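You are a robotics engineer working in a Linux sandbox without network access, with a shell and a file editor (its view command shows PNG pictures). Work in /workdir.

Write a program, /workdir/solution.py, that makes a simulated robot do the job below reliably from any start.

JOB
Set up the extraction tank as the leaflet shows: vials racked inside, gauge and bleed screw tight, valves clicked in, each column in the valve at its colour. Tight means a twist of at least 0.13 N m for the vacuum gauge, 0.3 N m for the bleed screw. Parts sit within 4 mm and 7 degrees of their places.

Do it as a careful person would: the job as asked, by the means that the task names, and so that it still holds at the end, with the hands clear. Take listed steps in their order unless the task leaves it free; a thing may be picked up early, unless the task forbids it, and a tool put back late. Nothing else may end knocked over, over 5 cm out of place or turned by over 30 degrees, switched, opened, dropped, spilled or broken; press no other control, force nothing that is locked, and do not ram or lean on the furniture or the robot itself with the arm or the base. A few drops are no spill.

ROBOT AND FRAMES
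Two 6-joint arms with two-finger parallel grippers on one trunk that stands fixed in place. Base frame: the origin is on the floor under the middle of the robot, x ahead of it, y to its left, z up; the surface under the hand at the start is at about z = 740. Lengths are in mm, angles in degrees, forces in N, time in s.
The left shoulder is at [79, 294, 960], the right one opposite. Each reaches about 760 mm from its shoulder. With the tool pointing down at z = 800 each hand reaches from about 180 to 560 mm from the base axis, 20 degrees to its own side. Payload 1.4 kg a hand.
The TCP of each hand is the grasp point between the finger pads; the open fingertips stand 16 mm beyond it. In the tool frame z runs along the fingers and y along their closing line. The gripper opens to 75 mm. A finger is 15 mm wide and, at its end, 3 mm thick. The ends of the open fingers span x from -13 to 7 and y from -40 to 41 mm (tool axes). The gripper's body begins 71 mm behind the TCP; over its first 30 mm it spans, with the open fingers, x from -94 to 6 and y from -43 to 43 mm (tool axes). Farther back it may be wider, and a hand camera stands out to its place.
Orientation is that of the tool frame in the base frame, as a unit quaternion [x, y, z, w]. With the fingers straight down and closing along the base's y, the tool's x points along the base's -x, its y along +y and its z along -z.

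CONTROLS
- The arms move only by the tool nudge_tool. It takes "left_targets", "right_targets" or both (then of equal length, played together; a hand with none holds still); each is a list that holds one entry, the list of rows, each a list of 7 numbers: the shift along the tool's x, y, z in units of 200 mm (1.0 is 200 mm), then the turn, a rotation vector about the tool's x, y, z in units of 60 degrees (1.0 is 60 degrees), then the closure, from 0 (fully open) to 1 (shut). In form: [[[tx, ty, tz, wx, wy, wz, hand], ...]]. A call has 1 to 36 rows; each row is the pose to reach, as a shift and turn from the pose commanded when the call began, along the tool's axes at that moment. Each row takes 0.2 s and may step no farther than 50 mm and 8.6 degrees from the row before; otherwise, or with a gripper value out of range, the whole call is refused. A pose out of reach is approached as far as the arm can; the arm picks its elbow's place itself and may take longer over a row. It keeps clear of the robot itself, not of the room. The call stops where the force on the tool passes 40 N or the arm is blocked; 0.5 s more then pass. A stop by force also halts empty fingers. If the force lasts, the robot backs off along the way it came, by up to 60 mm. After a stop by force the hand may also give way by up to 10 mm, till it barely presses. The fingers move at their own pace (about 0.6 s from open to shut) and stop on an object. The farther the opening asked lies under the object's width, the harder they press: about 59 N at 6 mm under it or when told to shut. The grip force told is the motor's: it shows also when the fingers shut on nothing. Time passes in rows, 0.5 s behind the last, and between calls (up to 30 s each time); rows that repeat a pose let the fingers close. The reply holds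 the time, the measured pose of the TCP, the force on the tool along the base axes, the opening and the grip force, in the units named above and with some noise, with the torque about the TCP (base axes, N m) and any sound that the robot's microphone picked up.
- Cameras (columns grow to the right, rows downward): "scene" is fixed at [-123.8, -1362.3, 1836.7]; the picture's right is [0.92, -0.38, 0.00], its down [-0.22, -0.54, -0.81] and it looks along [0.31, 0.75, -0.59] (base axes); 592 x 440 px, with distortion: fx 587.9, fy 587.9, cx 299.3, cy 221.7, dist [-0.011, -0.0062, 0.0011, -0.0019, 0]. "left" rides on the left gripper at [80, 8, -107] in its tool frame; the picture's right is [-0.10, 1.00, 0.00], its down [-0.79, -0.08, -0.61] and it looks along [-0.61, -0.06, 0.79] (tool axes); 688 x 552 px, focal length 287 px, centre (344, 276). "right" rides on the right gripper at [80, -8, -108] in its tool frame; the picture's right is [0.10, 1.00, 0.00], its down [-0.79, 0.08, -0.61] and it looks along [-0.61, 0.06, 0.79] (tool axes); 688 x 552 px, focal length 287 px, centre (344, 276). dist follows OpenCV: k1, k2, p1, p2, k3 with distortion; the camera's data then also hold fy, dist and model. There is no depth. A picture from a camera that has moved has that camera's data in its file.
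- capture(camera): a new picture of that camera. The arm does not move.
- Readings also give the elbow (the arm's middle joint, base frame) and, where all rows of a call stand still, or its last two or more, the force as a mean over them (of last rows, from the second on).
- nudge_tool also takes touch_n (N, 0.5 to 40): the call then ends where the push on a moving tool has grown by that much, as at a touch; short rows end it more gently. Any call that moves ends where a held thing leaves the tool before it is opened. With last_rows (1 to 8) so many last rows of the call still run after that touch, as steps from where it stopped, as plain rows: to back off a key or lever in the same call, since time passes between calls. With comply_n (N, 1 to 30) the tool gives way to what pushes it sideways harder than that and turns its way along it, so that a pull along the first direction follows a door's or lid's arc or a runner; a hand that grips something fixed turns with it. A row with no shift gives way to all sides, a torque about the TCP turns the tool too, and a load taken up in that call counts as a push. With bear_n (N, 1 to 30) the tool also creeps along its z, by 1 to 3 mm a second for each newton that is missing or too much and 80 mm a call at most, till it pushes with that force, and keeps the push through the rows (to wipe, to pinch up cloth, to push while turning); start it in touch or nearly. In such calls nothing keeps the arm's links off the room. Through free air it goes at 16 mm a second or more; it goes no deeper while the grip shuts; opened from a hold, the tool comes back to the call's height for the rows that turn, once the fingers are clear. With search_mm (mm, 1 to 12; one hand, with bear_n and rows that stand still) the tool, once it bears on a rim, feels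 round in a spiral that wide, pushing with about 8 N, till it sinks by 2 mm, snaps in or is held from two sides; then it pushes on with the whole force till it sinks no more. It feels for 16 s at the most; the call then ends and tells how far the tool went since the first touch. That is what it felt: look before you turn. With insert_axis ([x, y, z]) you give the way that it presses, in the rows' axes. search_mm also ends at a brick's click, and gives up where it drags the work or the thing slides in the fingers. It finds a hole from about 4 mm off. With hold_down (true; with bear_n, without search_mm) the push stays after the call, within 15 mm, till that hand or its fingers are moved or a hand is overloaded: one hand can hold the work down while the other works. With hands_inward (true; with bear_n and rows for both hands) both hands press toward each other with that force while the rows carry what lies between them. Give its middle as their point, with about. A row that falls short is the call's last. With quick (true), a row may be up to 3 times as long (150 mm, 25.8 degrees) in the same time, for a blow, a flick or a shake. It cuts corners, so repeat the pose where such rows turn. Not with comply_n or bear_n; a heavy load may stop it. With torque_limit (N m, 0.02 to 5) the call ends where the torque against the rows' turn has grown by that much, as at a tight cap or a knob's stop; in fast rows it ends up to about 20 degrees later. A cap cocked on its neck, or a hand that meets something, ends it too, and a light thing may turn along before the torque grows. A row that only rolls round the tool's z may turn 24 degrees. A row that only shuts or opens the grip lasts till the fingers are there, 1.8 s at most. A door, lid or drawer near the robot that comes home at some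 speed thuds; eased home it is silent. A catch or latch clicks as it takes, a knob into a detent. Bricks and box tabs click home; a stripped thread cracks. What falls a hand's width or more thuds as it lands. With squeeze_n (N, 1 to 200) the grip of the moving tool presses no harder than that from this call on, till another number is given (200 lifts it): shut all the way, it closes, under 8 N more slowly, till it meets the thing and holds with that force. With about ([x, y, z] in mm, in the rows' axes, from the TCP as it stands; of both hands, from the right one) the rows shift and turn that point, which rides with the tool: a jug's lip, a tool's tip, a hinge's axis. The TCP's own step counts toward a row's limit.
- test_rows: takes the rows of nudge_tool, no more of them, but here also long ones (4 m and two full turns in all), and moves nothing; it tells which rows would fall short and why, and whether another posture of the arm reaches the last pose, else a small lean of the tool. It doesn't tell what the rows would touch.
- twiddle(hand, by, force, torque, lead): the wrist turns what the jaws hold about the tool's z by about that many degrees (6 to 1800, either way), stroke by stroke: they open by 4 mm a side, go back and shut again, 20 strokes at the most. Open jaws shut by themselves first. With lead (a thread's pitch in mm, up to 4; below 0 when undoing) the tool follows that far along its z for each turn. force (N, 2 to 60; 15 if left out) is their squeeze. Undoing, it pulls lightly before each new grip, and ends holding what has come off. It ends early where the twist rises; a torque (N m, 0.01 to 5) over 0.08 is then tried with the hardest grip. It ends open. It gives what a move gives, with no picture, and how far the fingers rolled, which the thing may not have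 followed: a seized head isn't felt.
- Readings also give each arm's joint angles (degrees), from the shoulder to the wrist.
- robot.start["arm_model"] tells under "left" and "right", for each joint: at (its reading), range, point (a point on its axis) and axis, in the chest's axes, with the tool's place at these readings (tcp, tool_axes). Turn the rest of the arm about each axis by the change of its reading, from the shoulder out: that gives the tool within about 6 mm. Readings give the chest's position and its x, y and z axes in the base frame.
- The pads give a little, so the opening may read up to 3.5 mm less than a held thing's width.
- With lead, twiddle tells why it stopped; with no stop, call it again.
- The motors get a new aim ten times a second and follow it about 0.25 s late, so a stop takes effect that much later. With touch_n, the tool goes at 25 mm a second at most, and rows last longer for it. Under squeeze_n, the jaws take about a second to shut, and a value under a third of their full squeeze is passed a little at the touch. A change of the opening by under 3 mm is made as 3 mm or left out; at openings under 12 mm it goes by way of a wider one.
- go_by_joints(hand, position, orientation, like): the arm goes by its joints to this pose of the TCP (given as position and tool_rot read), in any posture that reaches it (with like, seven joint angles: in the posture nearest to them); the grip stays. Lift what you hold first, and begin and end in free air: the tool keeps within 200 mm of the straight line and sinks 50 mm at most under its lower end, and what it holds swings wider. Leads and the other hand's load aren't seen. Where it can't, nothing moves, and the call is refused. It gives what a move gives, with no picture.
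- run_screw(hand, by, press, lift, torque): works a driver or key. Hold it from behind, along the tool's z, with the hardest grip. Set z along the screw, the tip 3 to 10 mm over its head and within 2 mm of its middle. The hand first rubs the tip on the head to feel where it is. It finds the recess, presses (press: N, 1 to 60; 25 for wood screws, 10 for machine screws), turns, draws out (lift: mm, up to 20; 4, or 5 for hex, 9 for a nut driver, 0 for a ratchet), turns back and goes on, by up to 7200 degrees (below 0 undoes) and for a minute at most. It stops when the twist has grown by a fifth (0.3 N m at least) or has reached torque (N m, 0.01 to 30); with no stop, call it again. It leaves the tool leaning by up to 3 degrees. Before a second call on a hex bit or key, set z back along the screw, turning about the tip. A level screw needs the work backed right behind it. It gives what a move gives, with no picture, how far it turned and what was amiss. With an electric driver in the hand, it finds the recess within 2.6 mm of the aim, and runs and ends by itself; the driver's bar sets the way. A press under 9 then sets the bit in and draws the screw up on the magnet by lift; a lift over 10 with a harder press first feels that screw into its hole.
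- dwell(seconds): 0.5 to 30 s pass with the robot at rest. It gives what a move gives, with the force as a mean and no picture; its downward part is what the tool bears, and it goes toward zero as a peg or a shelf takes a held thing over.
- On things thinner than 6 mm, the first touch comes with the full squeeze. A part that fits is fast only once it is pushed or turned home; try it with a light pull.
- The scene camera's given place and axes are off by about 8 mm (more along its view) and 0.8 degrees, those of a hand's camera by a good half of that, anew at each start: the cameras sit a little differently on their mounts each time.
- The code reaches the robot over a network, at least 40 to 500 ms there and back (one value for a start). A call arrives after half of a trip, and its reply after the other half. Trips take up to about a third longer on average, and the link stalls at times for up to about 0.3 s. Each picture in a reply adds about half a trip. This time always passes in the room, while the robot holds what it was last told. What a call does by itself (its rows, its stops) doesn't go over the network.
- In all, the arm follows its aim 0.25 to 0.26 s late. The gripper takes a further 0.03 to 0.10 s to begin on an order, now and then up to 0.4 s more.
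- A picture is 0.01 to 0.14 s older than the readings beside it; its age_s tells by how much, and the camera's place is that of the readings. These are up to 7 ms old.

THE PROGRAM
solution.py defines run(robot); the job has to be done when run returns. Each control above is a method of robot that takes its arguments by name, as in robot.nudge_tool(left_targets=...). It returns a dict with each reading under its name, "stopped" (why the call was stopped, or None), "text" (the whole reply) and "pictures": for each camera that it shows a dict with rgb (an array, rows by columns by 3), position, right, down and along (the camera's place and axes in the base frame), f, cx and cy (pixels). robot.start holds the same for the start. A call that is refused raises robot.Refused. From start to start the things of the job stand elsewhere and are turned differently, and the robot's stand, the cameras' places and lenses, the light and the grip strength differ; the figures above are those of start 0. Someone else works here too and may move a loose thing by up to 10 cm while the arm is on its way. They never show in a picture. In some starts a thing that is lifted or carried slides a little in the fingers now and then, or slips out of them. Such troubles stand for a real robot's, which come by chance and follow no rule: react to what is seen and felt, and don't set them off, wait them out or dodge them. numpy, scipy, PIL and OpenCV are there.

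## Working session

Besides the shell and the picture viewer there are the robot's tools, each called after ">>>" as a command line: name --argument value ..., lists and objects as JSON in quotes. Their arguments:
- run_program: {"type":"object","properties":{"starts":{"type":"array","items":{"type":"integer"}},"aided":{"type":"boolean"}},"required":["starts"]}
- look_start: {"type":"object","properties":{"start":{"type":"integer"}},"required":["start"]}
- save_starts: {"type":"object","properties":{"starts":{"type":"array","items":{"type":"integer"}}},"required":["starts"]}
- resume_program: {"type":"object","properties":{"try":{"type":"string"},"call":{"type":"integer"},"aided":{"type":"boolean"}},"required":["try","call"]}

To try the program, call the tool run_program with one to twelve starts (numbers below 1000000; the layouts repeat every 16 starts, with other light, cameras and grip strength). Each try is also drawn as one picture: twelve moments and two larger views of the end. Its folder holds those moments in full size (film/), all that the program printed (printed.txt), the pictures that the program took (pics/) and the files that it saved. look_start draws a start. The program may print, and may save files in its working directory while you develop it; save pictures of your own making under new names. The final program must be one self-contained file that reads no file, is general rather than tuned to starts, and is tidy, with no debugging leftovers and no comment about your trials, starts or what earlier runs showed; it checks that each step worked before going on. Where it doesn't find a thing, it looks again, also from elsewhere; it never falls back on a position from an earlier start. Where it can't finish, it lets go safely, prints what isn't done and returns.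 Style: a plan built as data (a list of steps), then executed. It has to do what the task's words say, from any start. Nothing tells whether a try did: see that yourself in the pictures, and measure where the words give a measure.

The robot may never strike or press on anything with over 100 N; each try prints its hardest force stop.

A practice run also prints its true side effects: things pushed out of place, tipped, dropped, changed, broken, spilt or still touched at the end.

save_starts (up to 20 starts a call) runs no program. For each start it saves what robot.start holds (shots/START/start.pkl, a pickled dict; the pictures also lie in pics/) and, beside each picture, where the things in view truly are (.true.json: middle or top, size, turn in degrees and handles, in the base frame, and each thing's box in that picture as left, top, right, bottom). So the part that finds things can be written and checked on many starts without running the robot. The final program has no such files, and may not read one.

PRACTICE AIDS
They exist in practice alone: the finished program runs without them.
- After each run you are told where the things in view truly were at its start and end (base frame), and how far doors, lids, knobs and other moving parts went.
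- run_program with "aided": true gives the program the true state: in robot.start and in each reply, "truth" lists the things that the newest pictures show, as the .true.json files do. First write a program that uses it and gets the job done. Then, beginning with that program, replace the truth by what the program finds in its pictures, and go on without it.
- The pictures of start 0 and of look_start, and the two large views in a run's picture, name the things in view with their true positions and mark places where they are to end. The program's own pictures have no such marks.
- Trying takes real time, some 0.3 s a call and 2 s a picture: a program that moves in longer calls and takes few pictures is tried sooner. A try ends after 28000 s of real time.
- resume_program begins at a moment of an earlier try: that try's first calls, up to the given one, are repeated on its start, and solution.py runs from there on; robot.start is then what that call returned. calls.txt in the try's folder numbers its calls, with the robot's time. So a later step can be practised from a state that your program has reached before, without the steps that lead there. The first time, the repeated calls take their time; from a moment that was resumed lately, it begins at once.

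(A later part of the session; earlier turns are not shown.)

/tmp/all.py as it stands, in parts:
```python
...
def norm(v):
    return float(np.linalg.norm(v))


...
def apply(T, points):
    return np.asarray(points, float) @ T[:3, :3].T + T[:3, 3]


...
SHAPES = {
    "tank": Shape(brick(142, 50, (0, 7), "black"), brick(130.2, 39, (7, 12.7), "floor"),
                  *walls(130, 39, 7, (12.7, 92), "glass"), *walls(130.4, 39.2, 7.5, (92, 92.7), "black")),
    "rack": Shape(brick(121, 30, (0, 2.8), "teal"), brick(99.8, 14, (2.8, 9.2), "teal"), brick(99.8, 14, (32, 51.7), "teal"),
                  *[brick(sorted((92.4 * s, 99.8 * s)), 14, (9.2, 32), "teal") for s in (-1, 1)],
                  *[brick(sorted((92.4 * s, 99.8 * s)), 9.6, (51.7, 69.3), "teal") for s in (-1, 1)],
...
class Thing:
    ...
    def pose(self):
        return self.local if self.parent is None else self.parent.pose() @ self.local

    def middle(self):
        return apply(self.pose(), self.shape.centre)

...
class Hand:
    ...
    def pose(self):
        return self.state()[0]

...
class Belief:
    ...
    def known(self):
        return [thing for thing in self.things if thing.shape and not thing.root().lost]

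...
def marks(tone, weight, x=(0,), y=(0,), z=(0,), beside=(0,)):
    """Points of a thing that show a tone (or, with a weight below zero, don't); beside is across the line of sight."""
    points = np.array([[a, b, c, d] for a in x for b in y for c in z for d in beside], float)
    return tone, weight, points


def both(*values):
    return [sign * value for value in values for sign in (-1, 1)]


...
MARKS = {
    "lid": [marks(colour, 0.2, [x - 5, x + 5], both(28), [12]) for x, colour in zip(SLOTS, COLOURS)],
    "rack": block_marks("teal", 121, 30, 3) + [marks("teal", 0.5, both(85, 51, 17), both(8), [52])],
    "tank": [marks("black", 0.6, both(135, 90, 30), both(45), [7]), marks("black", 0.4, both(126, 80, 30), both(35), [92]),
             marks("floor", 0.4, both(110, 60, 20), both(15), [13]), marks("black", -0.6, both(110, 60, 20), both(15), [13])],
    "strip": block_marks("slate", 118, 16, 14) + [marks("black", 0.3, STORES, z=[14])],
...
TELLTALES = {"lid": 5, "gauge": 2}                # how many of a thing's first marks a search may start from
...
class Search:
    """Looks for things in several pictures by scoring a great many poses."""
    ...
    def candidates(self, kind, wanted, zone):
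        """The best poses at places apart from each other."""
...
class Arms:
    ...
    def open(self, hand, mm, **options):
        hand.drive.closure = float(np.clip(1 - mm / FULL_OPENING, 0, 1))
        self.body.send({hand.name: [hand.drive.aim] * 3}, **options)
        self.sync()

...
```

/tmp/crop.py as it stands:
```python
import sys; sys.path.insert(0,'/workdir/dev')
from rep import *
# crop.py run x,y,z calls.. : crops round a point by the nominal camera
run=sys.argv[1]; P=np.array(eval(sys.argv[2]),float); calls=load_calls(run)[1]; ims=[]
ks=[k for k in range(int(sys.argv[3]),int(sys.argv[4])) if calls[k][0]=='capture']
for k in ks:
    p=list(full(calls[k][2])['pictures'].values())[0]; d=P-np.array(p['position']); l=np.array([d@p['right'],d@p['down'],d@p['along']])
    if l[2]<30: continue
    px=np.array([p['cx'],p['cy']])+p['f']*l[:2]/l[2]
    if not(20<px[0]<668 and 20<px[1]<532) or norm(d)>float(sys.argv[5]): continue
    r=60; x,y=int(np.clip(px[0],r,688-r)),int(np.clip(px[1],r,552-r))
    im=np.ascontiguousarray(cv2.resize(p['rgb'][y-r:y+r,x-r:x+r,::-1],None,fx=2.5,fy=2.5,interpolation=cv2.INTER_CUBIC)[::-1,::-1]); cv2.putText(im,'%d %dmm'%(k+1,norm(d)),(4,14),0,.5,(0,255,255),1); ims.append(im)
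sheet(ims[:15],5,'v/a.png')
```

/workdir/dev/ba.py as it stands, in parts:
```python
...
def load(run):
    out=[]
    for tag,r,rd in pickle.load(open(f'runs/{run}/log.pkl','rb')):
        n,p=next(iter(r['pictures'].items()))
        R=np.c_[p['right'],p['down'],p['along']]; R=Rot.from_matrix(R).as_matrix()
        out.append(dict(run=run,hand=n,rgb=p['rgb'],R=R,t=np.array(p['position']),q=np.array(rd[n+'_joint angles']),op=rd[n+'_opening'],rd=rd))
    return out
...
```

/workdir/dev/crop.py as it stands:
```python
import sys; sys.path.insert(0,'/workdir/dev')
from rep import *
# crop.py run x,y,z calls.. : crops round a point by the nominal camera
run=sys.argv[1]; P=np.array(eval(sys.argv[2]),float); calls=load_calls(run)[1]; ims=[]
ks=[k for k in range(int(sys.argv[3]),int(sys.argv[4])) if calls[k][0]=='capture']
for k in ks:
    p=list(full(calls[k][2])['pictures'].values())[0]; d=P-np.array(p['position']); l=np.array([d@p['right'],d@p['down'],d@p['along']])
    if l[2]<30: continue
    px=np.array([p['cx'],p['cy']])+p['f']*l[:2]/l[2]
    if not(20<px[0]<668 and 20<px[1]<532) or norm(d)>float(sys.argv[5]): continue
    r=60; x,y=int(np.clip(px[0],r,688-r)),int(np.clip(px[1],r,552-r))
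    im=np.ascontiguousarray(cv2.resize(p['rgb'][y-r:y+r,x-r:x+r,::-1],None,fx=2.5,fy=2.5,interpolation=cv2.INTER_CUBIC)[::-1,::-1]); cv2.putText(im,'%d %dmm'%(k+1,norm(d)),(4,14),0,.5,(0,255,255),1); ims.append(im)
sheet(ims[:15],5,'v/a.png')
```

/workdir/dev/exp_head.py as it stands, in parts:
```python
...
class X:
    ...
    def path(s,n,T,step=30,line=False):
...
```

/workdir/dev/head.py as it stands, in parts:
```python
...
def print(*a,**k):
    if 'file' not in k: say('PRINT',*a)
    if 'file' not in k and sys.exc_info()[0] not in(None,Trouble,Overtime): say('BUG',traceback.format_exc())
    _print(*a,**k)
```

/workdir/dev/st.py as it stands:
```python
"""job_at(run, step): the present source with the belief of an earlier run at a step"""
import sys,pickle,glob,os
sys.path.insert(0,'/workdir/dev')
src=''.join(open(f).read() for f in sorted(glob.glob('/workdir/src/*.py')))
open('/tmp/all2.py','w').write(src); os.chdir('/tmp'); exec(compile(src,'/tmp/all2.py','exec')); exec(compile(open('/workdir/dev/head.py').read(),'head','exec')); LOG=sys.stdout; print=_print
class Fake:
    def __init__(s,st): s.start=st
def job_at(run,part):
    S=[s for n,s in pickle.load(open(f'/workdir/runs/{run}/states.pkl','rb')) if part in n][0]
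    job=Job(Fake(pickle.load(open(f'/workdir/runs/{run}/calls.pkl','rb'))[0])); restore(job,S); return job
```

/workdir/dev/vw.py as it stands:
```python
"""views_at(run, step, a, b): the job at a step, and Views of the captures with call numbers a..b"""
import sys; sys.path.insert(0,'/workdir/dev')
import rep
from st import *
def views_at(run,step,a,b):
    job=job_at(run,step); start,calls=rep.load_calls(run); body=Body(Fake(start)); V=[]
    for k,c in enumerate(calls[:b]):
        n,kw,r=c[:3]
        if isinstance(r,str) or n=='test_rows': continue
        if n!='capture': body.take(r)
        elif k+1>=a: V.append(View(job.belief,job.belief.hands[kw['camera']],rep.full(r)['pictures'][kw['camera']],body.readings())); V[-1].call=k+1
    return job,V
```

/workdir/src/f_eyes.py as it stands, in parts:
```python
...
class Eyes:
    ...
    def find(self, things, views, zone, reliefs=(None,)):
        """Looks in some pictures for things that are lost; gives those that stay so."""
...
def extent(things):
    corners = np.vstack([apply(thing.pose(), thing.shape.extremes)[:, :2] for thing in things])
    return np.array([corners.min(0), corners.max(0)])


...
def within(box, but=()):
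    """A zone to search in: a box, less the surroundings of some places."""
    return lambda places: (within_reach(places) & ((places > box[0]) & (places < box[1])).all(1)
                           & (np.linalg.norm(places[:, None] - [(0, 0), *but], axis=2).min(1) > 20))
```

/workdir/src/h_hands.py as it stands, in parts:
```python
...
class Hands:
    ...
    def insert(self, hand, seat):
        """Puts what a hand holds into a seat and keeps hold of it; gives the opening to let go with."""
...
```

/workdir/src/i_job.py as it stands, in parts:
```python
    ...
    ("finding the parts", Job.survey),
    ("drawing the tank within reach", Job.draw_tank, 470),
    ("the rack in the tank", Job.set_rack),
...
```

```bash
cd /workdir; cat src/c_sight.py
```

```text
# ---------------------------------------------------------------- what is believed

class Thing:
    """A part, or a camera: its frame within its parent, which is a hand, another thing or nothing."""

    def __init__(self, kind, slot):
        self.kind, self.slot = kind, slot
        self.name = kind + " column" * (kind in COLOURS)
        self.shape = SHAPES.get(kind)
        self.local, self.parent = None, None
        self.big = self.shape is not None and self.shape.radius > 60
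        self.lost = self.shape is not None
        self.misses = 0                           # how many pictures in a row have failed to show it
        self.sunk_to = 0.0                        # the height up to which it is in a holder
        self.failed = []                          # the hands and grips that have not worked on it
        self.goal = None                          # the seat that it is bound for
        self.fast = False                         # whether a catch or a thread holds it there

    def pose(self):
        return self.local if self.parent is None else self.parent.pose() @ self.local

    def middle(self):
        return apply(self.pose(), self.shape.centre)

    def root(self):
        return self if self.parent is None else self.parent.root()

    def twists(self):
        """How the frame moves (at the base's origin) with each uncertain number."""
        J, R = np.zeros((6, UNKNOWNS)), np.eye(3)
        if self.parent is not None:
            J, R = self.parent.twists(), self.parent.pose()[:3, :3]
        J[:, self.slot] = carried(-self.pose()[:3, 3]) @ np.kron(np.eye(2), R)
        return J

    def correct(self, step):
        self.local = twisted(self.local, step, self.local[:3, 3])


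# A place within a host (None: the bench). It is entered from depth mm above; a thing less than slack mm over it is in.
# Its lock is what makes a thing fast there, if anything does: "snap" or "thread".
Seat = namedtuple("Seat", "host frame depth slack lock", defaults=(4.0, None))


def seat_frame(seat):
    return seat.frame if seat.host is None else seat.host.pose() @ seat.frame


def offset_from(thing, seat):
    """How far a thing is beside and above its seat, and by how many degrees it leans.

    A long thing is measured at its worse end, a round one at its foot or where it passes the seat's mouth."""
    T, S = thing.pose(), seat_frame(seat)
    sunk = np.clip(S[2, 3] + seat.depth - T[2, 3], 0, seat.depth)
    points = np.outer([-1, 1], [thing.shape.half[0], 0, 0]) if thing.big else [sunk * UP]
    errors = apply(T, points) - apply(S, points)
    return np.linalg.norm(errors[:, :2], axis=1).max(), errors[:, 2].max(), np.degrees(np.arccos(np.clip(T[:3, 2] @ S[:3, 2], -1, 1)))


def is_in(thing, seat):
    beside, above, lean = offset_from(thing, seat)
    if seat.host is None:
        return beside < 18 and above < 8 and lean < 30
    return beside < 3.5 + (2 if thing.big else seat.depth / 30) and -5 < above < seat.slack and lean < 12


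class Hand:
    """The true tool frame of an arm. Its errors: 6 joint offsets, 6 of play, 2 of sag and 5 of the shoulder's place."""

    def __init__(self, drive, slot):
        self.drive, self.name, self.chain, self.slot = drive, drive.name, drive.chain, slot
        self.side = 1 if self.name == "left" else -1
        self.errors = np.r_[np.zeros(12), SAG, np.zeros(5)]
        self.q, self.opening = drive.q, drive.opening
        self.parent = self.camera = self.held = self.gripped = self.source = self.grey = None
        self.kind, self.lost = "hand", False
        self.cache = (None, None)

    @property
    def shape(self):
        return gripper(round(self.opening), self.side, True)

    def holds(self):
        return self.held is not None and self.opening > 0.65 * self.gripped

    def effects(self, q):
        torques = self.chain.weight_torques(q)
        return np.c_[np.eye(6), np.eye(6), torques * [0, 1, 1, 0, 0, 0], torques * [0, 0, 0, 1, 1, 1]]

    def base(self):
        return twisted(np.eye(4), np.r_[self.errors[14:], 0], self.chain.points[0])

    def forward(self, q):
        """The true tool frame and joint axes for a reading."""
        T, points, axes = self.chain.forward(q + self.effects(q) @ self.errors[:14])
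        base = self.base()
        return base @ T, apply(base, points), axes @ base[:3, :3].T

    def solve(self, T, exact=True):
        """The reading at which the tool truly has a frame; None if it is out of reach."""
        true = self.chain.solve(inverse(self.base()) @ T)
        if true is None:
            return None
        q = true - self.errors[:6]
        if exact:
            q = true - self.effects(q) @ self.errors[:14]
        return q if self.leeway(q) > 0 else None

    def leeway(self, q):
        """How many degrees the tightest joint has left, as it is read and as it truly stands."""
        offsets = self.errors[:6]
        return np.degrees(min((q + np.minimum(offsets, 0) - self.chain.low - STAY_OFF).min(),
                              (self.chain.high - STAY_OFF * [1, 1, 0, 1, 1, 1] - q - np.maximum(offsets, 0)).min()))

    def trunk_room(self, q, opening=40):
        """How far the hand keeps from the robot's body, both truly and as the robot reckons."""
        corners = gripper(round(opening), self.side).extremes
        return TRUNK.distance(np.vstack([apply(T, corners) for T in (self.forward(q)[0], self.chain.forward(q)[0])])).min()

    def state(self):
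        key = self.q.tobytes() + self.errors.tobytes()
        if key != self.cache[0]:
            self.cache = key, self.forward(self.q)
        return self.cache[1]

    def pose(self):
        return self.state()[0]

    def root(self):
        return self

    def twists(self):
        _, points, axes = self.state()
        J = np.zeros((6, UNKNOWNS))
        J[:, self.slot] = np.c_[np.vstack([np.cross(points, axes).T, axes.T]) @ self.effects(self.q),
                                carried(-points[0])[:, :5]]
        return J

    def correct(self, step):
        self.errors = self.errors + step


ARM_ERRORS = 19
UNKNOWNS = 2 * ARM_ERRORS + 6 * 26
COARSE = 4                                        # pixels to one of a rendering
PLAY = np.radians([0.07, 0.06, 0.08, 0.12, 0.1, 0.1])
STAY_OFF = np.radians([2, 2, 10, 1.5, 20, 1.5])    # from the joints' ends and from singular postures
SAG = np.radians([0.03, 0.45])                    # per N m, of the big and of the small joints


def carried(offset):
    """Takes a twist to a point that lies at an offset from its own."""
    M = np.eye(6)
    M[:3, 3:] = np.cross(offset, np.eye(3))
    return M


def twisted(T, twist, centre):
    R = turn(twist[3:])
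    return frame(centre + twist[:3] + R @ (T[:3, 3] - centre), R @ T[:3, :3])


def turned(T, centre, degrees):
    """A frame turned about the upright through a point."""
    return twisted(T, np.r_[0, 0, 0, np.radians(degrees) * UP], centre)


def spread(mm, degrees):
    """Covariance of a twist from its standard deviations along and about each axis."""
    return np.diag(np.r_[np.broadcast_to(mm, 3), np.radians(np.broadcast_to(degrees, 3))] ** 2)


class Belief:
    """A Kalman filter over the arms' errors, the cameras' mounts and the poses of all parts."""

    def __init__(self, body, pictures):
        self.cov = np.zeros((UNKNOWNS, UNKNOWNS))
        self.hands = {name: Hand(drive, slice(ARM_ERRORS * k, ARM_ERRORS * (k + 1)))
                      for k, (name, drive) in enumerate(body.drives.items())}
        self.things = []
        self.area = None                          # the corners of the part of the bench that the job takes up
        self.edge = None                          # the x from which on the bench is sure to bear
        for name, hand in self.hands.items():
            picture = pictures[name]
            axes = Rotation.from_matrix(np.c_[picture["right"], picture["down"], picture["along"]]).as_matrix()
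            hand.camera = self.add("camera")
            hand.camera.local, hand.camera.parent = inverse(hand.drive.told) @ frame(picture["position"], axes), hand
        self.forget_arms()

    def add(self, kind):
        first = 2 * ARM_ERRORS + 6 * len(self.things)
        self.things.append(Thing(kind, slice(first, first + 6)))
        return self.things[-1]

    def known(self):
        return [thing for thing in self.things if thing.shape and not thing.root().lost]

    def lose(self, thing):
        thing.local, thing.parent, thing.lost = thing.pose(), None, True

    def forget(self, thing):
        thing.local, thing.parent, thing.lost = None, None, True
        self.reset(thing, 0.0)

    def other(self, hand):
        return self.hands["right" if hand.name == "left" else "left"]

    def reset(self, block, cov):
        self.cov[block.slot, :] = self.cov[:, block.slot] = 0
        self.cov[block.slot, block.slot] = cov

    def forget_arms(self):
        for hand in self.hands.values():
            self.reset(hand, np.diag(np.r_[np.radians([0.8, 0.8, 0.8, 2.8, 1.6, 2.2]), PLAY, 0.6 * SAG,
                                           13, 4, 4, np.radians([0.4, 0.8])] ** 2))
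            self.reset(hand.camera, spread([6, 5, 7], 0.6))

    def put(self, thing, T, cov, parent=None, pivot=None):
        """Sets a pose anew; cov is about the pivot and along the parent's axes."""
        thing.local, thing.parent, thing.lost = T if parent is None else inverse(parent.pose()) @ T, parent, False
        thing.misses = 0
        self.reset(thing, 0.0)
        self.loosen(thing, cov, thing.middle() if pivot is None else pivot)

    def loosen(self, thing, cov, pivot):
        R = np.eye(3) if thing.parent is None else thing.parent.pose()[:3, :3]
        M = carried((thing.pose()[:3, 3] - pivot) @ R)
        self.cov[thing.slot, thing.slot] += M @ cov @ M.T

    def advance(self, readings):
        """Takes new joint readings and openings; the play fades with the way gone."""
        for name, (q, opening) in readings.items():
            hand = self.hands[name]
            kept = np.exp(-np.abs(q - hand.q).max() / 0.5)
            play = slice(hand.slot.start + 6, hand.slot.start + 12)
            self.cov[play, :] *= kept
            self.cov[:, play] *= kept
            self.cov[play, play] += np.diag(PLAY ** 2 * (1 - kept ** 2))
            hand.errors = hand.errors * np.r_[np.ones(6), np.full(6, kept), np.ones(7)]
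            hand.q, hand.opening = q, opening

    def link(self, thing, seer):
        """How a thing's middle moves against another frame with each uncertain number."""
        return carried(apply(thing.pose(), thing.shape.centre)) @ (thing.twists() - seer.twists())

    def doubt(self, thing, seer):
        H = self.link(thing, seer)
        return H @ self.cov @ H.T

    def slack(self, hand, point):
        """How unsure it is where a point by the known things lies, as a hand's camera sees it."""
        anchors = [thing.twists() for thing in self.known() if thing.parent is None][:1]
        H = carried(point) @ (hand.camera.twists() - sum(anchors))
        return H @ self.cov @ H.T

    def scene(self, *without):
        things = self.known() + list(self.hands.values())
        return [(thing.shape, thing.pose()) for thing in things if thing not in without] + [(TRUNK, np.eye(4))]

    def rendering(self, view):
        """Coarse pictures of the depth, the colour and the number of the known things in a view."""
        self.advance(view.readings)
        eye = view.hand.camera.pose()
        grid = np.dstack(np.meshgrid(*(np.arange(0, n, COARSE) + (COARSE - 1) / 2 for n in view.size)))
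        rays = view.rays(eye, grid.reshape(-1, 2))
        reach, colour, owner = cast(self.scene(), eye[:3, 3], rays)
        depth = (reach * (rays @ eye[:3, 2])).astype(np.float32).reshape(grid.shape[:2])
        near = cv2.erode(depth, np.ones((5, 5)))
        return np.where(near < 135, near, depth), colour.reshape(*depth.shape, 3).astype(np.float32), owner.reshape(depth.shape)

    def misfit(self, fit):
        """The twist from where a fit saw its thing to where it is believed to be."""
        now, seen = fit.thing.pose(), fit.camera.pose() @ fit.relative
        centre = fit.thing.shape.centre
        return np.r_[apply(now, centre) - apply(seen, centre), turn_of(now[:3, :3] @ seen[:3, :3].T)]

    def surprise(self, fit):
        """Squared Mahalanobis distance between a fit and the belief."""
        weight, pull = fit.information()
        pull = pull - weight @ self.misfit(fit)
        return float(pull @ np.linalg.pinv(weight + weight @ self.doubt(fit.thing, fit.camera) @ weight, 1e-13) @ pull)

    def update(self, fit):
        total = np.zeros(UNKNOWNS)
        for _ in range(4):
            weight, pull = fit.information()
            H = self.link(fit.thing, fit.camera)
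            gain = self.cov @ H.T @ np.linalg.inv(np.eye(6) + weight @ H @ self.cov @ H.T)
            step = gain @ (pull - weight @ (self.misfit(fit) - H @ total)) - total
            total += step
            for block in [*self.hands.values(), *self.things]:
                if block.parent is not None or block.shape is not None and step[block.slot].any():
                    block.correct(step[block.slot])
            if norm((H @ step) * [1, 1, 1, 200, 200, 200]) < 1:
                break
        self.cov -= gain @ weight @ H @ self.cov
        self.cov = (self.cov + self.cov.T) / 2


# ---------------------------------------------------------------- pictures

class View:
    """One picture of a hand camera, in multiples of the bench's colour."""

    def __init__(self, belief, hand, picture, readings):
        self.hand, self.readings = hand, readings
        self.focal, self.middle = picture["f"], np.array([picture["cx"], picture["cy"]]) - 0.5
        rgb = cv2.GaussianBlur(np.asarray(picture["rgb"], np.float32), (0, 0), 0.7)
        self.size = np.array(rgb.shape[1::-1])
        belief.advance(readings)
        pixels = np.dstack(np.meshgrid(*(np.arange(6, n, 12) for n in self.size))).reshape(-1, 2)
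        eye, rays = self.eye()[:3, 3], self.rays(self.eye(), pixels)
        reach = (BENCH - eye[2]) / np.minimum(rays[:, 2], -1e-3)
        bare = (reach < 450) & within_reach(eye + reach[:, None] * rays) & np.isinf(cast(belief.scene(), eye, rays)[0])
        if bare.sum() > 200 or hand.grey is None:
            hand.grey = commonest(rgb[pixels[bare, 1], pixels[bare, 0]], hand.grey)
        self.image, self.ceiling = rgb / hand.grey.astype(np.float32), 255 / hand.grey

    def eye(self):
        """The camera's frame when the picture was taken, by what is now known of the arm."""
        return self.hand.forward(self.readings[self.hand.name][0])[0] @ self.hand.camera.local

    def project(self, camera, points):
        local = (points - camera[:3, 3]) @ camera[:3, :3]
        pixels = self.middle + self.focal * local[..., :2] / np.maximum(local[..., 2:], 1.0)
        return pixels, local

    def rays(self, camera, pixels):
        return unit(np.c_[(pixels - self.middle) / self.focal, np.ones(len(pixels))]) @ camera[:3, :3].T

    def inside(self, pixels, border=4):
        return ((pixels >= border) & (pixels <= self.size - 1 - border)).all(-1)


def sample(image, pixels):
    return cv2.remap(image, pixels.astype(np.float32), None, cv2.INTER_LINEAR, borderMode=cv2.BORDER_REPLICATE)


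def commonest(colours, guess=None):
    grey = np.percentile(colours, 60, axis=0) if guess is None else guess
    for width in (0.35, 0.25, 0.15, 0.1):
        near = np.abs(colours / grey - 1).max(1) < width
        grey = np.median(colours[near], axis=0) if near.any() else grey
    return grey


def within_reach(places):
    return (places[:, 0] > 130) & (places[:, 0] < 780) & (np.abs(places[:, 1]) < 720)


def cast(scene, eye, rays):
    """Distance, colour and place in the scene (a list of shapes with frames) of what each ray hits."""
    reach, colour, owner = np.full(len(rays), np.inf), np.ones((len(rays), 3)), np.full(len(rays), -1)
    for k, (shape, T) in enumerate(scene):
        to = apply(T, shape.centre) - eye
        near = np.flatnonzero(to @ to - np.maximum(rays @ to, 0) ** 2 < shape.radius ** 2)
        if len(near):
            t, tone, normal = shape.cast(apply(inverse(T), eye), rays[near] @ T[:3, :3])
            first = t < reach[near]
            near = near[first]
            reach[near], owner[near] = t[first], k
            colour[near] = tone[first] * (0.67 + 0.33 * normal[first] @ T[2, :3])[:, None]
    return reach, colour, owner


class Fit:
    """Fits the edges of a thing to a picture, starting from a pose with a given doubt."""

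    def __init__(self, view, thing, T, doubt, others):
        self.view, self.thing, self.others = view, thing, others
        self.camera = view.hand.camera
        self.eye = self.camera.pose()
        self.T, self.moved = T, np.zeros(6)
        self.support = self.amount = 0.0
        self.doubt = doubt + spread(0.3, 0.1)
        if self.outline() and (not self.search() or self.outline()):
            self.refine()
        self.relative = inverse(self.eye) @ self.T

    def outline(self):
        """Chooses the edge points that show, each with the step of colour expected across it."""
        view, shape, eye = self.view, self.thing.shape, self.eye[:3, 3]
        scale = norm(apply(self.T, shape.centre) - eye) / view.focal
        points, directions = shape.edges(apply(inverse(self.T), eye), scale * (5 if self.thing.big else 2.2))
        points, directions = apply(self.T, points), directions @ self.T[:3, :3].T
        pixels, local = view.project(self.eye, points)
        along = view.project(self.eye, points + directions)[0] - pixels
        keep = view.inside(pixels) & (local[:, 2] > 30) & (np.linalg.norm(along, axis=1) * scale > 0.25)
        points, pixels, across = points[keep], pixels[keep], unit(along[keep])[:, ::-1] * [1, -1]
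        if len(points) < 8:
            return False
        offsets = np.array([0, -1.4, 1.4])[:, None, None]
        scene = [(shape, self.T)] + self.others
        reach, colour, owner = (a.reshape(3, len(points), -1) for a in
                                cast(scene, eye, view.rays(self.eye, (pixels + offsets * across).reshape(-1, 2))))
        depth = np.linalg.norm(points - eye, axis=1)
        wide = cast(self.others, eye, view.rays(self.eye, (pixels + 2.5 * offsets[1:] * across).reshape(-1, 2)))[0]
        self.expect(colour[1], colour[2])
        keep = (reach[0, :, 0] > depth - 0.8) & (wide.reshape(2, -1).min(0) > depth - 6) & (self.size > 1.5)
        keep &= (owner[1:, :, 0] == 0).any(0) & ((points[:, 2] > self.thing.sunk_to) | self.thing.big)
        self.points, self.across = apply(inverse(self.T), points[keep]), across[keep]
        self.expect(colour[1, keep], colour[2, keep])
        return keep.sum() >= 8

    def expect(self, before, after):
        """Sets the steps of colour in a measure that makes little of light and shade on either side."""
        before, after = np.minimum(before, self.view.ceiling), np.minimum(after, self.view.ceiling)
        sides = np.stack([before, after], 2)
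        self.whiten = np.linalg.inv(np.linalg.cholesky(0.065 ** 2 * np.eye(3) + 0.1 ** 2 * sides @ sides.transpose(0, 2, 1)))
        step = np.einsum("nij,nj->ni", self.whiten, after - before)
        self.contrast, self.size = unit(step), np.linalg.norm(step, axis=1)
        self.worth, self.brighter = np.minimum(self.size / 4, 1), np.sign((after - before).sum(1))

    def profiles(self, offsets):
        """How sharply the colour steps as expected, at offsets across each edge; and the edges' leverage."""
        points = apply(self.T, self.points)
        pixels, local = self.view.project(self.eye, points)
        lever = np.c_[self.across, -(self.across * local[:, :2]).sum(1) / local[:, 2]] * self.view.focal / local[:, 2:]
        lever = lever @ self.eye[:3, :3].T
        lever = np.c_[lever, np.cross(points - apply(self.T, self.thing.shape.centre), lever)]
        if offsets is None:
            return lever
        places = pixels[:, None] + offsets[:, None] * self.across[:, None]
        half = 0.8 * self.across[:, None]
        steps = (sample(self.view.image, places + half) - sample(self.view.image, places - half)) @ self.whiten.transpose(0, 2, 1)
        along = np.einsum("ntc,nc->nt", steps, self.contrast)
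        stray = np.sqrt(np.maximum((steps ** 2).sum(2) - along ** 2, 0))
        return np.maximum(along - 0.4 * stray, 0) * self.view.inside(places, 1), lever

    def shift(self, twist):
        self.T = twisted(self.T, twist, apply(self.T, self.thing.shape.centre))
        self.moved += twist

    def search(self):
        """Tries many poses within the doubt; says whether the best lies well off the first."""
        root = np.linalg.cholesky(self.doubt + 1e-12 * np.eye(6))
        width = np.percentile(np.linalg.norm(self.profiles(None) @ root, axis=1), 90)
        if width < 0.7:
            return False
        span = min(3 * width + 2, 60)
        step = 0.5 if span < 12 else 1.0
        offsets = np.arange(-span, span, step)
        strength, lever = self.profiles(offsets)
        strength = (strength / (strength + 0.12 * self.size[:, None])).astype(np.float32)
        strength *= self.worth[:, None] * 60 / self.worth.sum()
        some = slice(None, None, len(lever) // 300 + 1)
        strength, lever = strength[some] * some.step, lever[some] @ root
        random = np.random.default_rng(0)
        best, scatter = np.zeros((1, 6)), 1.2
        while True:
            blur = max(0.25 * scatter * width, 0.5)
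            smooth = cv2.GaussianBlur(strength, (2 * int(3 * blur / step) + 1, 1), blur / step) * max(1.0, blur / 1.2)
            tries = np.vstack([best, best[random.integers(len(best), size=700)] + scatter * random.normal(size=(700, 6))])
            at = np.clip((tries @ lever.T + span) / step + 0.5, 0, len(offsets) - 1).astype(int)
            score = smooth[np.arange(len(lever)), at].sum(1) - 0.25 * (tries ** 2).sum(1)
            best = tries[np.argsort(-score)[:12]]
            if scatter * width < 0.8:
                break
            scatter *= 0.6
        self.shift(root @ best[0])
        return np.abs(lever @ best[0]).max() > 2

    def refine(self):
        offsets = np.arange(-3, 3.01, 0.5)
        prior = np.linalg.inv(self.doubt)
        for window in (1.6, 1.2, 1.0, 0.8):
            strength, lever = self.profiles(offsets)
            rows = np.arange(len(strength))
            peak = np.clip((strength * np.exp(-0.5 * (offsets / (1.5 * window)) ** 2)).argmax(1), 2, len(offsets) - 3)
            for _ in range(2):
                peak = np.clip(peak + np.sign(strength[rows, peak + 1] - strength[rows, peak - 1]).astype(int)
                               * (np.maximum(strength[rows, peak + 1], strength[rows, peak - 1]) > strength[rows, peak]),
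                               1, len(offsets) - 2)
            before, top, after = (strength[rows, peak + k] for k in (-1, 0, 1))
            error = offsets[peak] + 0.25 * (after - before) / np.maximum(2 * top - before - after, 1e-6)
            sure = np.clip((top - 0.12) / (0.14 * self.size), 0, 1) * (top >= np.maximum(before, after))
            error = np.clip(error, -3, 3)
            weights = sure * self.worth / (1 + (error / window) ** 2) ** 2 / 0.6 ** 2
            # Blur lets bright parts swell into dark ones; that shared shift is left out of the fit.
            swell = self.brighter * weights / np.sqrt(weights.sum() + 1 / 0.25 ** 2)
            self.weight = lever.T @ (weights[:, None] * lever) - np.outer(swell @ lever, swell @ lever)
            self.pull = lever.T @ (weights * error) - (swell @ lever) * (swell @ error)
            step = np.linalg.solve(self.weight + prior, self.pull - prior @ self.moved)
            self.shift(step)
            self.pull -= self.weight @ step
        self.errors, self.sure = error - lever @ step, sure
        worth = self.worth ** 2
        self.amount = worth.sum()
        self.support = float((worth * sure * (np.abs(self.errors) < 1.2)).sum() / worth.sum())

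    def information(self):
        """The fit as a quadratic in the thing's twist, no sharper than the shapes are true."""
        R = np.kron(np.eye(2), self.camera.pose()[:3, :3] @ self.eye[:3, :3].T)
        soften = np.linalg.inv(np.eye(6) + self.weight @ spread(0.2, 10 / self.thing.shape.radius))
        return R @ soften @ self.weight @ R.T, R @ soften @ self.pull


class FingerFit(Fit):
    """Fits the outline of a hand's own open fingers, which tells how its camera is mounted."""

    def outline(self):
        hand, points, across = self.thing, [], []
        for sign in (-1, 1):
            outer = np.c_[FINGER[:, 1], sign * (hand.opening / 2 + FINGER[:, 3]), FINGER[:, 0]]
            inner = np.c_[FINGER[:, 2], np.full(len(FINGER), sign * hand.opening / 2), FINGER[:, 0]]
            for line, outward in ((outer[1:-1], sign), (inner[1:-2], -sign)):
                for a, b in zip(line, line[1:]):
                    points.append(spaced(a, b, 1.5))
                    ends = self.view.project(self.eye, apply(self.T, [a, b, a + [0, outward, 0]]))[0]
                    normal = unit(ends[1] - ends[0])[::-1] * [1, -1]
                    across.append(np.tile(normal * np.sign(normal @ (ends[2] - ends[0])), (len(points[-1]), 1)))
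        self.points, self.across = np.vstack(points), np.vstack(across)
        self.expect(np.full((len(self.points), 3), 0.4), np.ones((len(self.points), 3)))
        return True
```

```bash
cd /workdir; export OPENBLAS_NUM_THREADS=1; python dev/crop.py 019_start61 232,50,747 0 790 330; grep -n "valve" src/b_shapes.py; grep -n "TONES" -A8 src/b_shapes.py | head -30
```

```text
160:    "valve": Shape(rod(3.1, (0, 10), "white"), rod(5.6, (10, 18), "black"), rod(7.2, (18, 32), "black"),
5:TONES = {
6-    "black": (0.39, 0.4, 0.42), "hole": (0.18, 0.18, 0.18), "white": (1.45, 1.45, 1.47), "grey": (1.22, 1.25, 1.28),
7-    "floor": (1.06, 1.14, 1.13), "slate": (0.72, 0.78, 0.88), "teal": (0.53, 0.8, 0.95), "brown": (0.64, 0.42, 0.33),
8-    "pit": (0.33, 0.5, 0.6), "brass": (1.2, 0.93, 0.3), "red": (1.21, 0.47, 0.45), "yellow": (1.41, 1.18, 0.39), "green": (0.44, 0.96, 0.57),
9-    "blue": (0.43, 0.7, 1.33), "purple": (0.81, 0.53, 1.1), "glass": None,
10-}
11-COLOURS = ["red", "yellow", "green", "blue", "purple"]
12-PITCH = 34.0                                      # between ports, and between the rack's holes
13-SLOTS = [PITCH * (k - 2) for k in range(5)]
--
49:        self.opaque = np.array([TONES[tone] is not None for _, tone in bricks], bool)
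50:        self.tones = np.array([TONES[tone] for _, tone in bricks + rods if TONES[tone]])
51-        a, b, c = (self.corners[:, list(k)] for k in zip(*FACES))
52-        normals = unit(np.cross(b - a, c - a))
53-        normals *= np.sign(((a - self.corners.mean(1, keepdims=True)) * normals).sum(2, keepdims=True))
54-        self.normals, self.offsets = normals, (normals * a).sum(2)
55-        ends = [self.rods[:, [0, 1, k]] + self.rods[:, [2]] * [x, y, 0]
56-                for k in (3, 4) for x, y in ((1, 0), (-1, 0), (0, 1), (0, -1))]
57-        self.extremes = np.vstack([self.corners.reshape(-1, 3)] + ends)
58-        self.centre = (self.extremes.min(0) + self.extremes.max(0)) / 2
```

View /workdir/v/a.png

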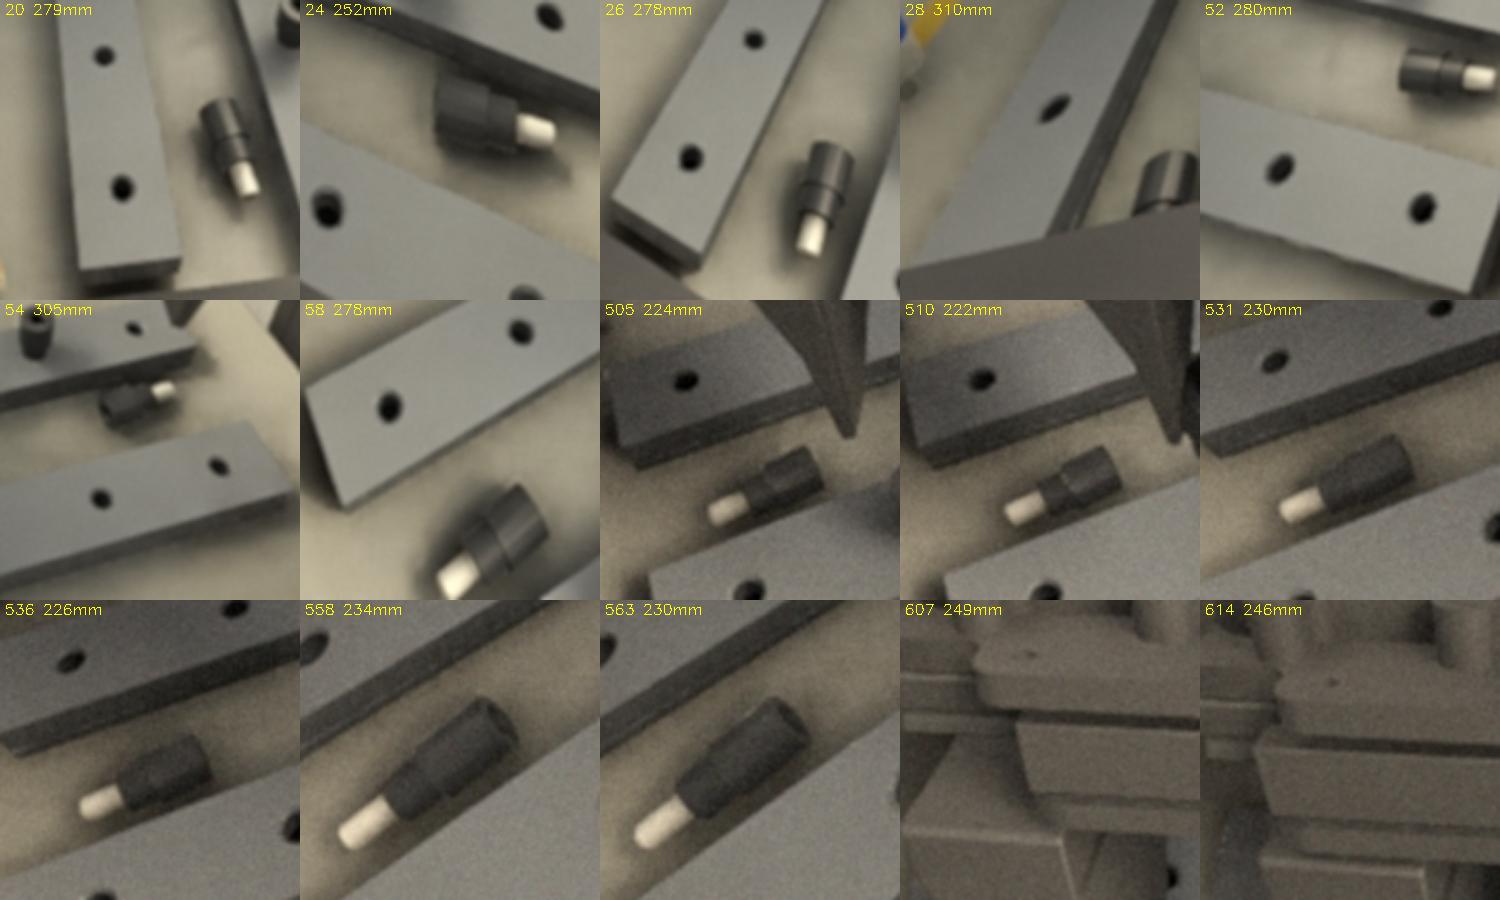

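```bash
cd /workdir; export OPENBLAS_NUM_THREADS=1; ls runs | grep "01[6-9]"; cat > dev/t_valve.py <<'E'
"""valve search on recorded surveys: scores of true valves against false ones"""
from vw import *
import time
def case(run,step='drawing the tank within',a=1,b=None):
    S=[s for n,s in pickle.load(open(f'/workdir/runs/{run}/states.pkl','rb')) if step in n][0]
    job,V=views_at(run,step,a,b or S['call']); B=job.belief
    return job,V
def evaluate(job,V,extra=(),kind='valve',full=False):
    B=job.belief; vs=job.parts[kind]; was=[t.lost for t in vs]
    true=[t.middle() for t in vs if not t.lost and t.parent is None]+[np.array(e,float) for e in extra]
    up=[abs(t.pose()[2,2])>.9 for t in vs if not t.lost and t.parent is None]+[False]*len(extra)
    for t in vs: t.lost=t.lost or t.parent is None
    zone=within(extent(t for t in B.known() if t.big)+[[-150,-200],[40,200]])
    S=Search(B,V); C=S.candidates(kind,32,zone); C.sort(key=lambda c:-c[0])
    d=np.array([[norm((apply(T,SHAPES[kind].centre)-p)[:2]) for p in true] for _,T,_ in C])
    sc=np.array([c[0] for c in C]); o=[]
    for k in range(len(true)):
        i=np.flatnonzero(d[:,k]<9); o.append(('%.2f'%sc[i[0]] if len(i) else ' -- ')+'^'*up[k])
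    false=[(round(float(sc[i]),2)) for i in np.flatnonzero(d.min(1)>20)[:3]]
    r=' '.join(o)+'  false %s'%false
    if full:
        for thorough in (False,True):
            F=S.find({kind:len(true)},zone,thorough); r+=' | found %d false %d'%(sum(min(norm(t.middle()-p) for p in true)<7 for t in F),sum(min(norm(t.middle()-p) for p in true)>=7 for t in F))
    for t,l in zip(vs,was): t.lost=l
    return r
E
cat > /tmp/b1.py <<'E'
import sys; sys.path.insert(0,'/workdir/dev')
from t_valve import *
import t_valve, st
V0=list(MARKS['valve'])
variants={
 'old':(V0,1),
 'A':([marks("black", 1, z=[15, 22, 28], beside=both(3.5)), marks("white", 0.5, z=[3,6]),marks("black", -0.7, z=[15, 22, 28], beside=both(12)),
              marks("black", -0.25, z=[42]), marks("black", -0.25, z=[3]), marks("white",-0.4,z=[3],beside=both(9))],2),
}
for run in sys.argv[1:]:
    job,V=case(run)
    for n,(m,t) in variants.items():
        MARKS['valve']=m; TELLTALES['valve']=t; t0=time.time()
        print(run,n.ljust(4),evaluate(job,V,[(232,50,747)] if run.endswith('61') else []),'%.0fs'%(time.time()-t0),flush=True)
E
(python /tmp/b1.py 019_start61 019_start53 019_start95 019_start56 019_start62 019_start90 > /tmp/o1.txt 2>&1 &) ; python /tmp/b1.py 019_start111 019_start51 019_start82 019_start85 019_start54 019_start60; sleep 10; cat /tmp/o1.txt
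```

```text
016_start35
016_start39
016_start67
016_start71
017_start39
018_start64
018_start65
018_start66
018_start68
018_start69
018_start70
018_start73
018_start74
018_start75
018_start79
018_start83
018_start87
019_start111
019_start51
019_start53
019_start54
019_start56
019_start60
019_start61
019_start62
019_start82
019_start85
019_start90
019_start95
Traceback (most recent call last):
  File "/tmp/b1.py", line 14, in <module>
    print(run,n.ljust(4),evaluate(job,V,[(232,50,747)] if run.endswith('61') else []),'%.0fs'%(time.time()-t0),flush=True)
                         ~~~~~~~~^^^^^^^^^^^^^^^^^^^^^^^^^^^^^^^^^^^^^^^^^^^^^^^^^^^^
  File "/workdir/dev/t_valve.py", line 18, in evaluate
    i=np.flatnonzero(d[:,k]<9); o.append(('%.2f'%sc[i[0]] if len(i) else ' -- ')+'^'*up[k])
                                                                                 ~~~^~~~~~
TypeError: can't multiply sequence by non-int of type 'numpy.bool'Traceback (most recent call last):
  File "/tmp/b1.py", line 14, in <module>
    print(run,n.ljust(4),evaluate(job,V,[(232,50,747)] if run.endswith('61') else []),'%.0fs'%(time.time()-t0),flush=True)
                         ~~~~~~~~^^^^^^^^^^^^^^^^^^^^^^^^^^^^^^^^^^^^^^^^^^^^^^^^^^^^
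  File "/workdir/dev/t_valve.py", line 18, in evaluate
    i=np.flatnonzero(d[:,k]<9); o.append(('%.2f'%sc[i[0]] if len(i) else ' -- ')+'^'*up[k])
                                                                                 ~~~^~~~~~
TypeError: can't multiply sequence by non-int of type 'numpy.bool'
```

```bash
cd /workdir; export OPENBLAS_NUM_THREADS=1; sed -i "s/'^'\*up\[k\]/'^'*int(up[k])/" dev/t_valve.py
(python /tmp/b1.py 019_start61 019_start53 019_start95 019_start56 019_start62 019_start90 > /tmp/o1.txt 2>&1 &) ; python /tmp/b1.py 019_start111 019_start51 019_start82 019_start85 019_start54 019_start60; sleep 10; cat /tmp/o1.txt
```

```text
019_start111 old  0.44 0.30^ 0.46 -0.01^  --   false [0.47, 0.38, 0.3] 3s
019_start111 A    0.47 0.20^ 0.40 0.04^  --   false [0.43, 0.42, 0.35] 3s
019_start51 old  0.63 0.41^ 0.47 0.45 0.28^  false [0.37, 0.36, 0.35] 5s
019_start51 A    0.55 0.35^ 0.46 0.48 0.23^  false [0.44, 0.44, 0.34] 6s
019_start82 old  0.41 0.40 0.26^ 0.31 0.54  false [0.42, 0.38, 0.37] 4s
019_start82 A    0.48 0.37 0.07^ 0.37 0.56  false [0.41, 0.37, 0.36] 4s
019_start85 old  0.52 0.51 0.36 0.48 0.48  false [0.3, 0.28, 0.27] 3s
019_start85 A    0.53 0.58 0.34 0.49 0.55  false [0.35, 0.31, 0.3] 3s
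019_start54 old  0.52 0.50 0.59 0.35^ 0.50  false [0.4, 0.33, 0.33] 3s
019_start54 A    0.49 0.49 0.43 0.28^ 0.41  false [0.43, 0.41, 0.37] 3s
019_start60 old  0.39^ 0.53 0.51 0.55 0.47  false [0.29, 0.27, 0.21] 3s
019_start60 A    0.32^ 0.51 0.48 0.56 0.53  false [0.29, 0.25, 0.24] 3s
019_start61 old  0.43 0.38^ 0.25^ 0.31^ 0.18  false [0.33, 0.31, 0.31] 7s
019_start61 A    0.39 0.25^ 0.04^ 0.19^ 0.37  false [0.38, 0.32, 0.32] 8s
019_start53 old  0.52 0.35 0.46 0.46 0.48  false [0.29, 0.27, 0.23] 3s
019_start53 A    0.52 0.31 0.50 0.47 0.55  false [0.33, 0.28, 0.22] 3s
019_start95 old  0.47 0.35 0.21^ 0.37 0.00^  false [0.47, 0.4, 0.34] 3s
019_start95 A    0.47 0.28 0.25^ 0.39 0.01^  false [0.46, 0.44, 0.41] 3s
019_start56 old  0.51 0.53 0.30^ 0.57 0.37  false [0.38, 0.33, 0.32] 3s
019_start56 A    0.48 0.57 0.18^ 0.48  --   false [0.34, 0.29, 0.28] 3s
019_start62 old  0.61^ 0.53 0.49 0.49 0.34  false [0.5, 0.49, 0.47] 3s
019_start62 A    0.51^ 0.50 0.52 0.51 0.41  false [0.43, 0.43, 0.43] 3s
019_start90 old  0.57 0.46 0.58 0.44 0.46  false [0.35, 0.35, 0.34] 3s
019_start90 A    0.52 0.50 0.50 0.37 0.50  false [0.36, 0.31, 0.31] 3s
```

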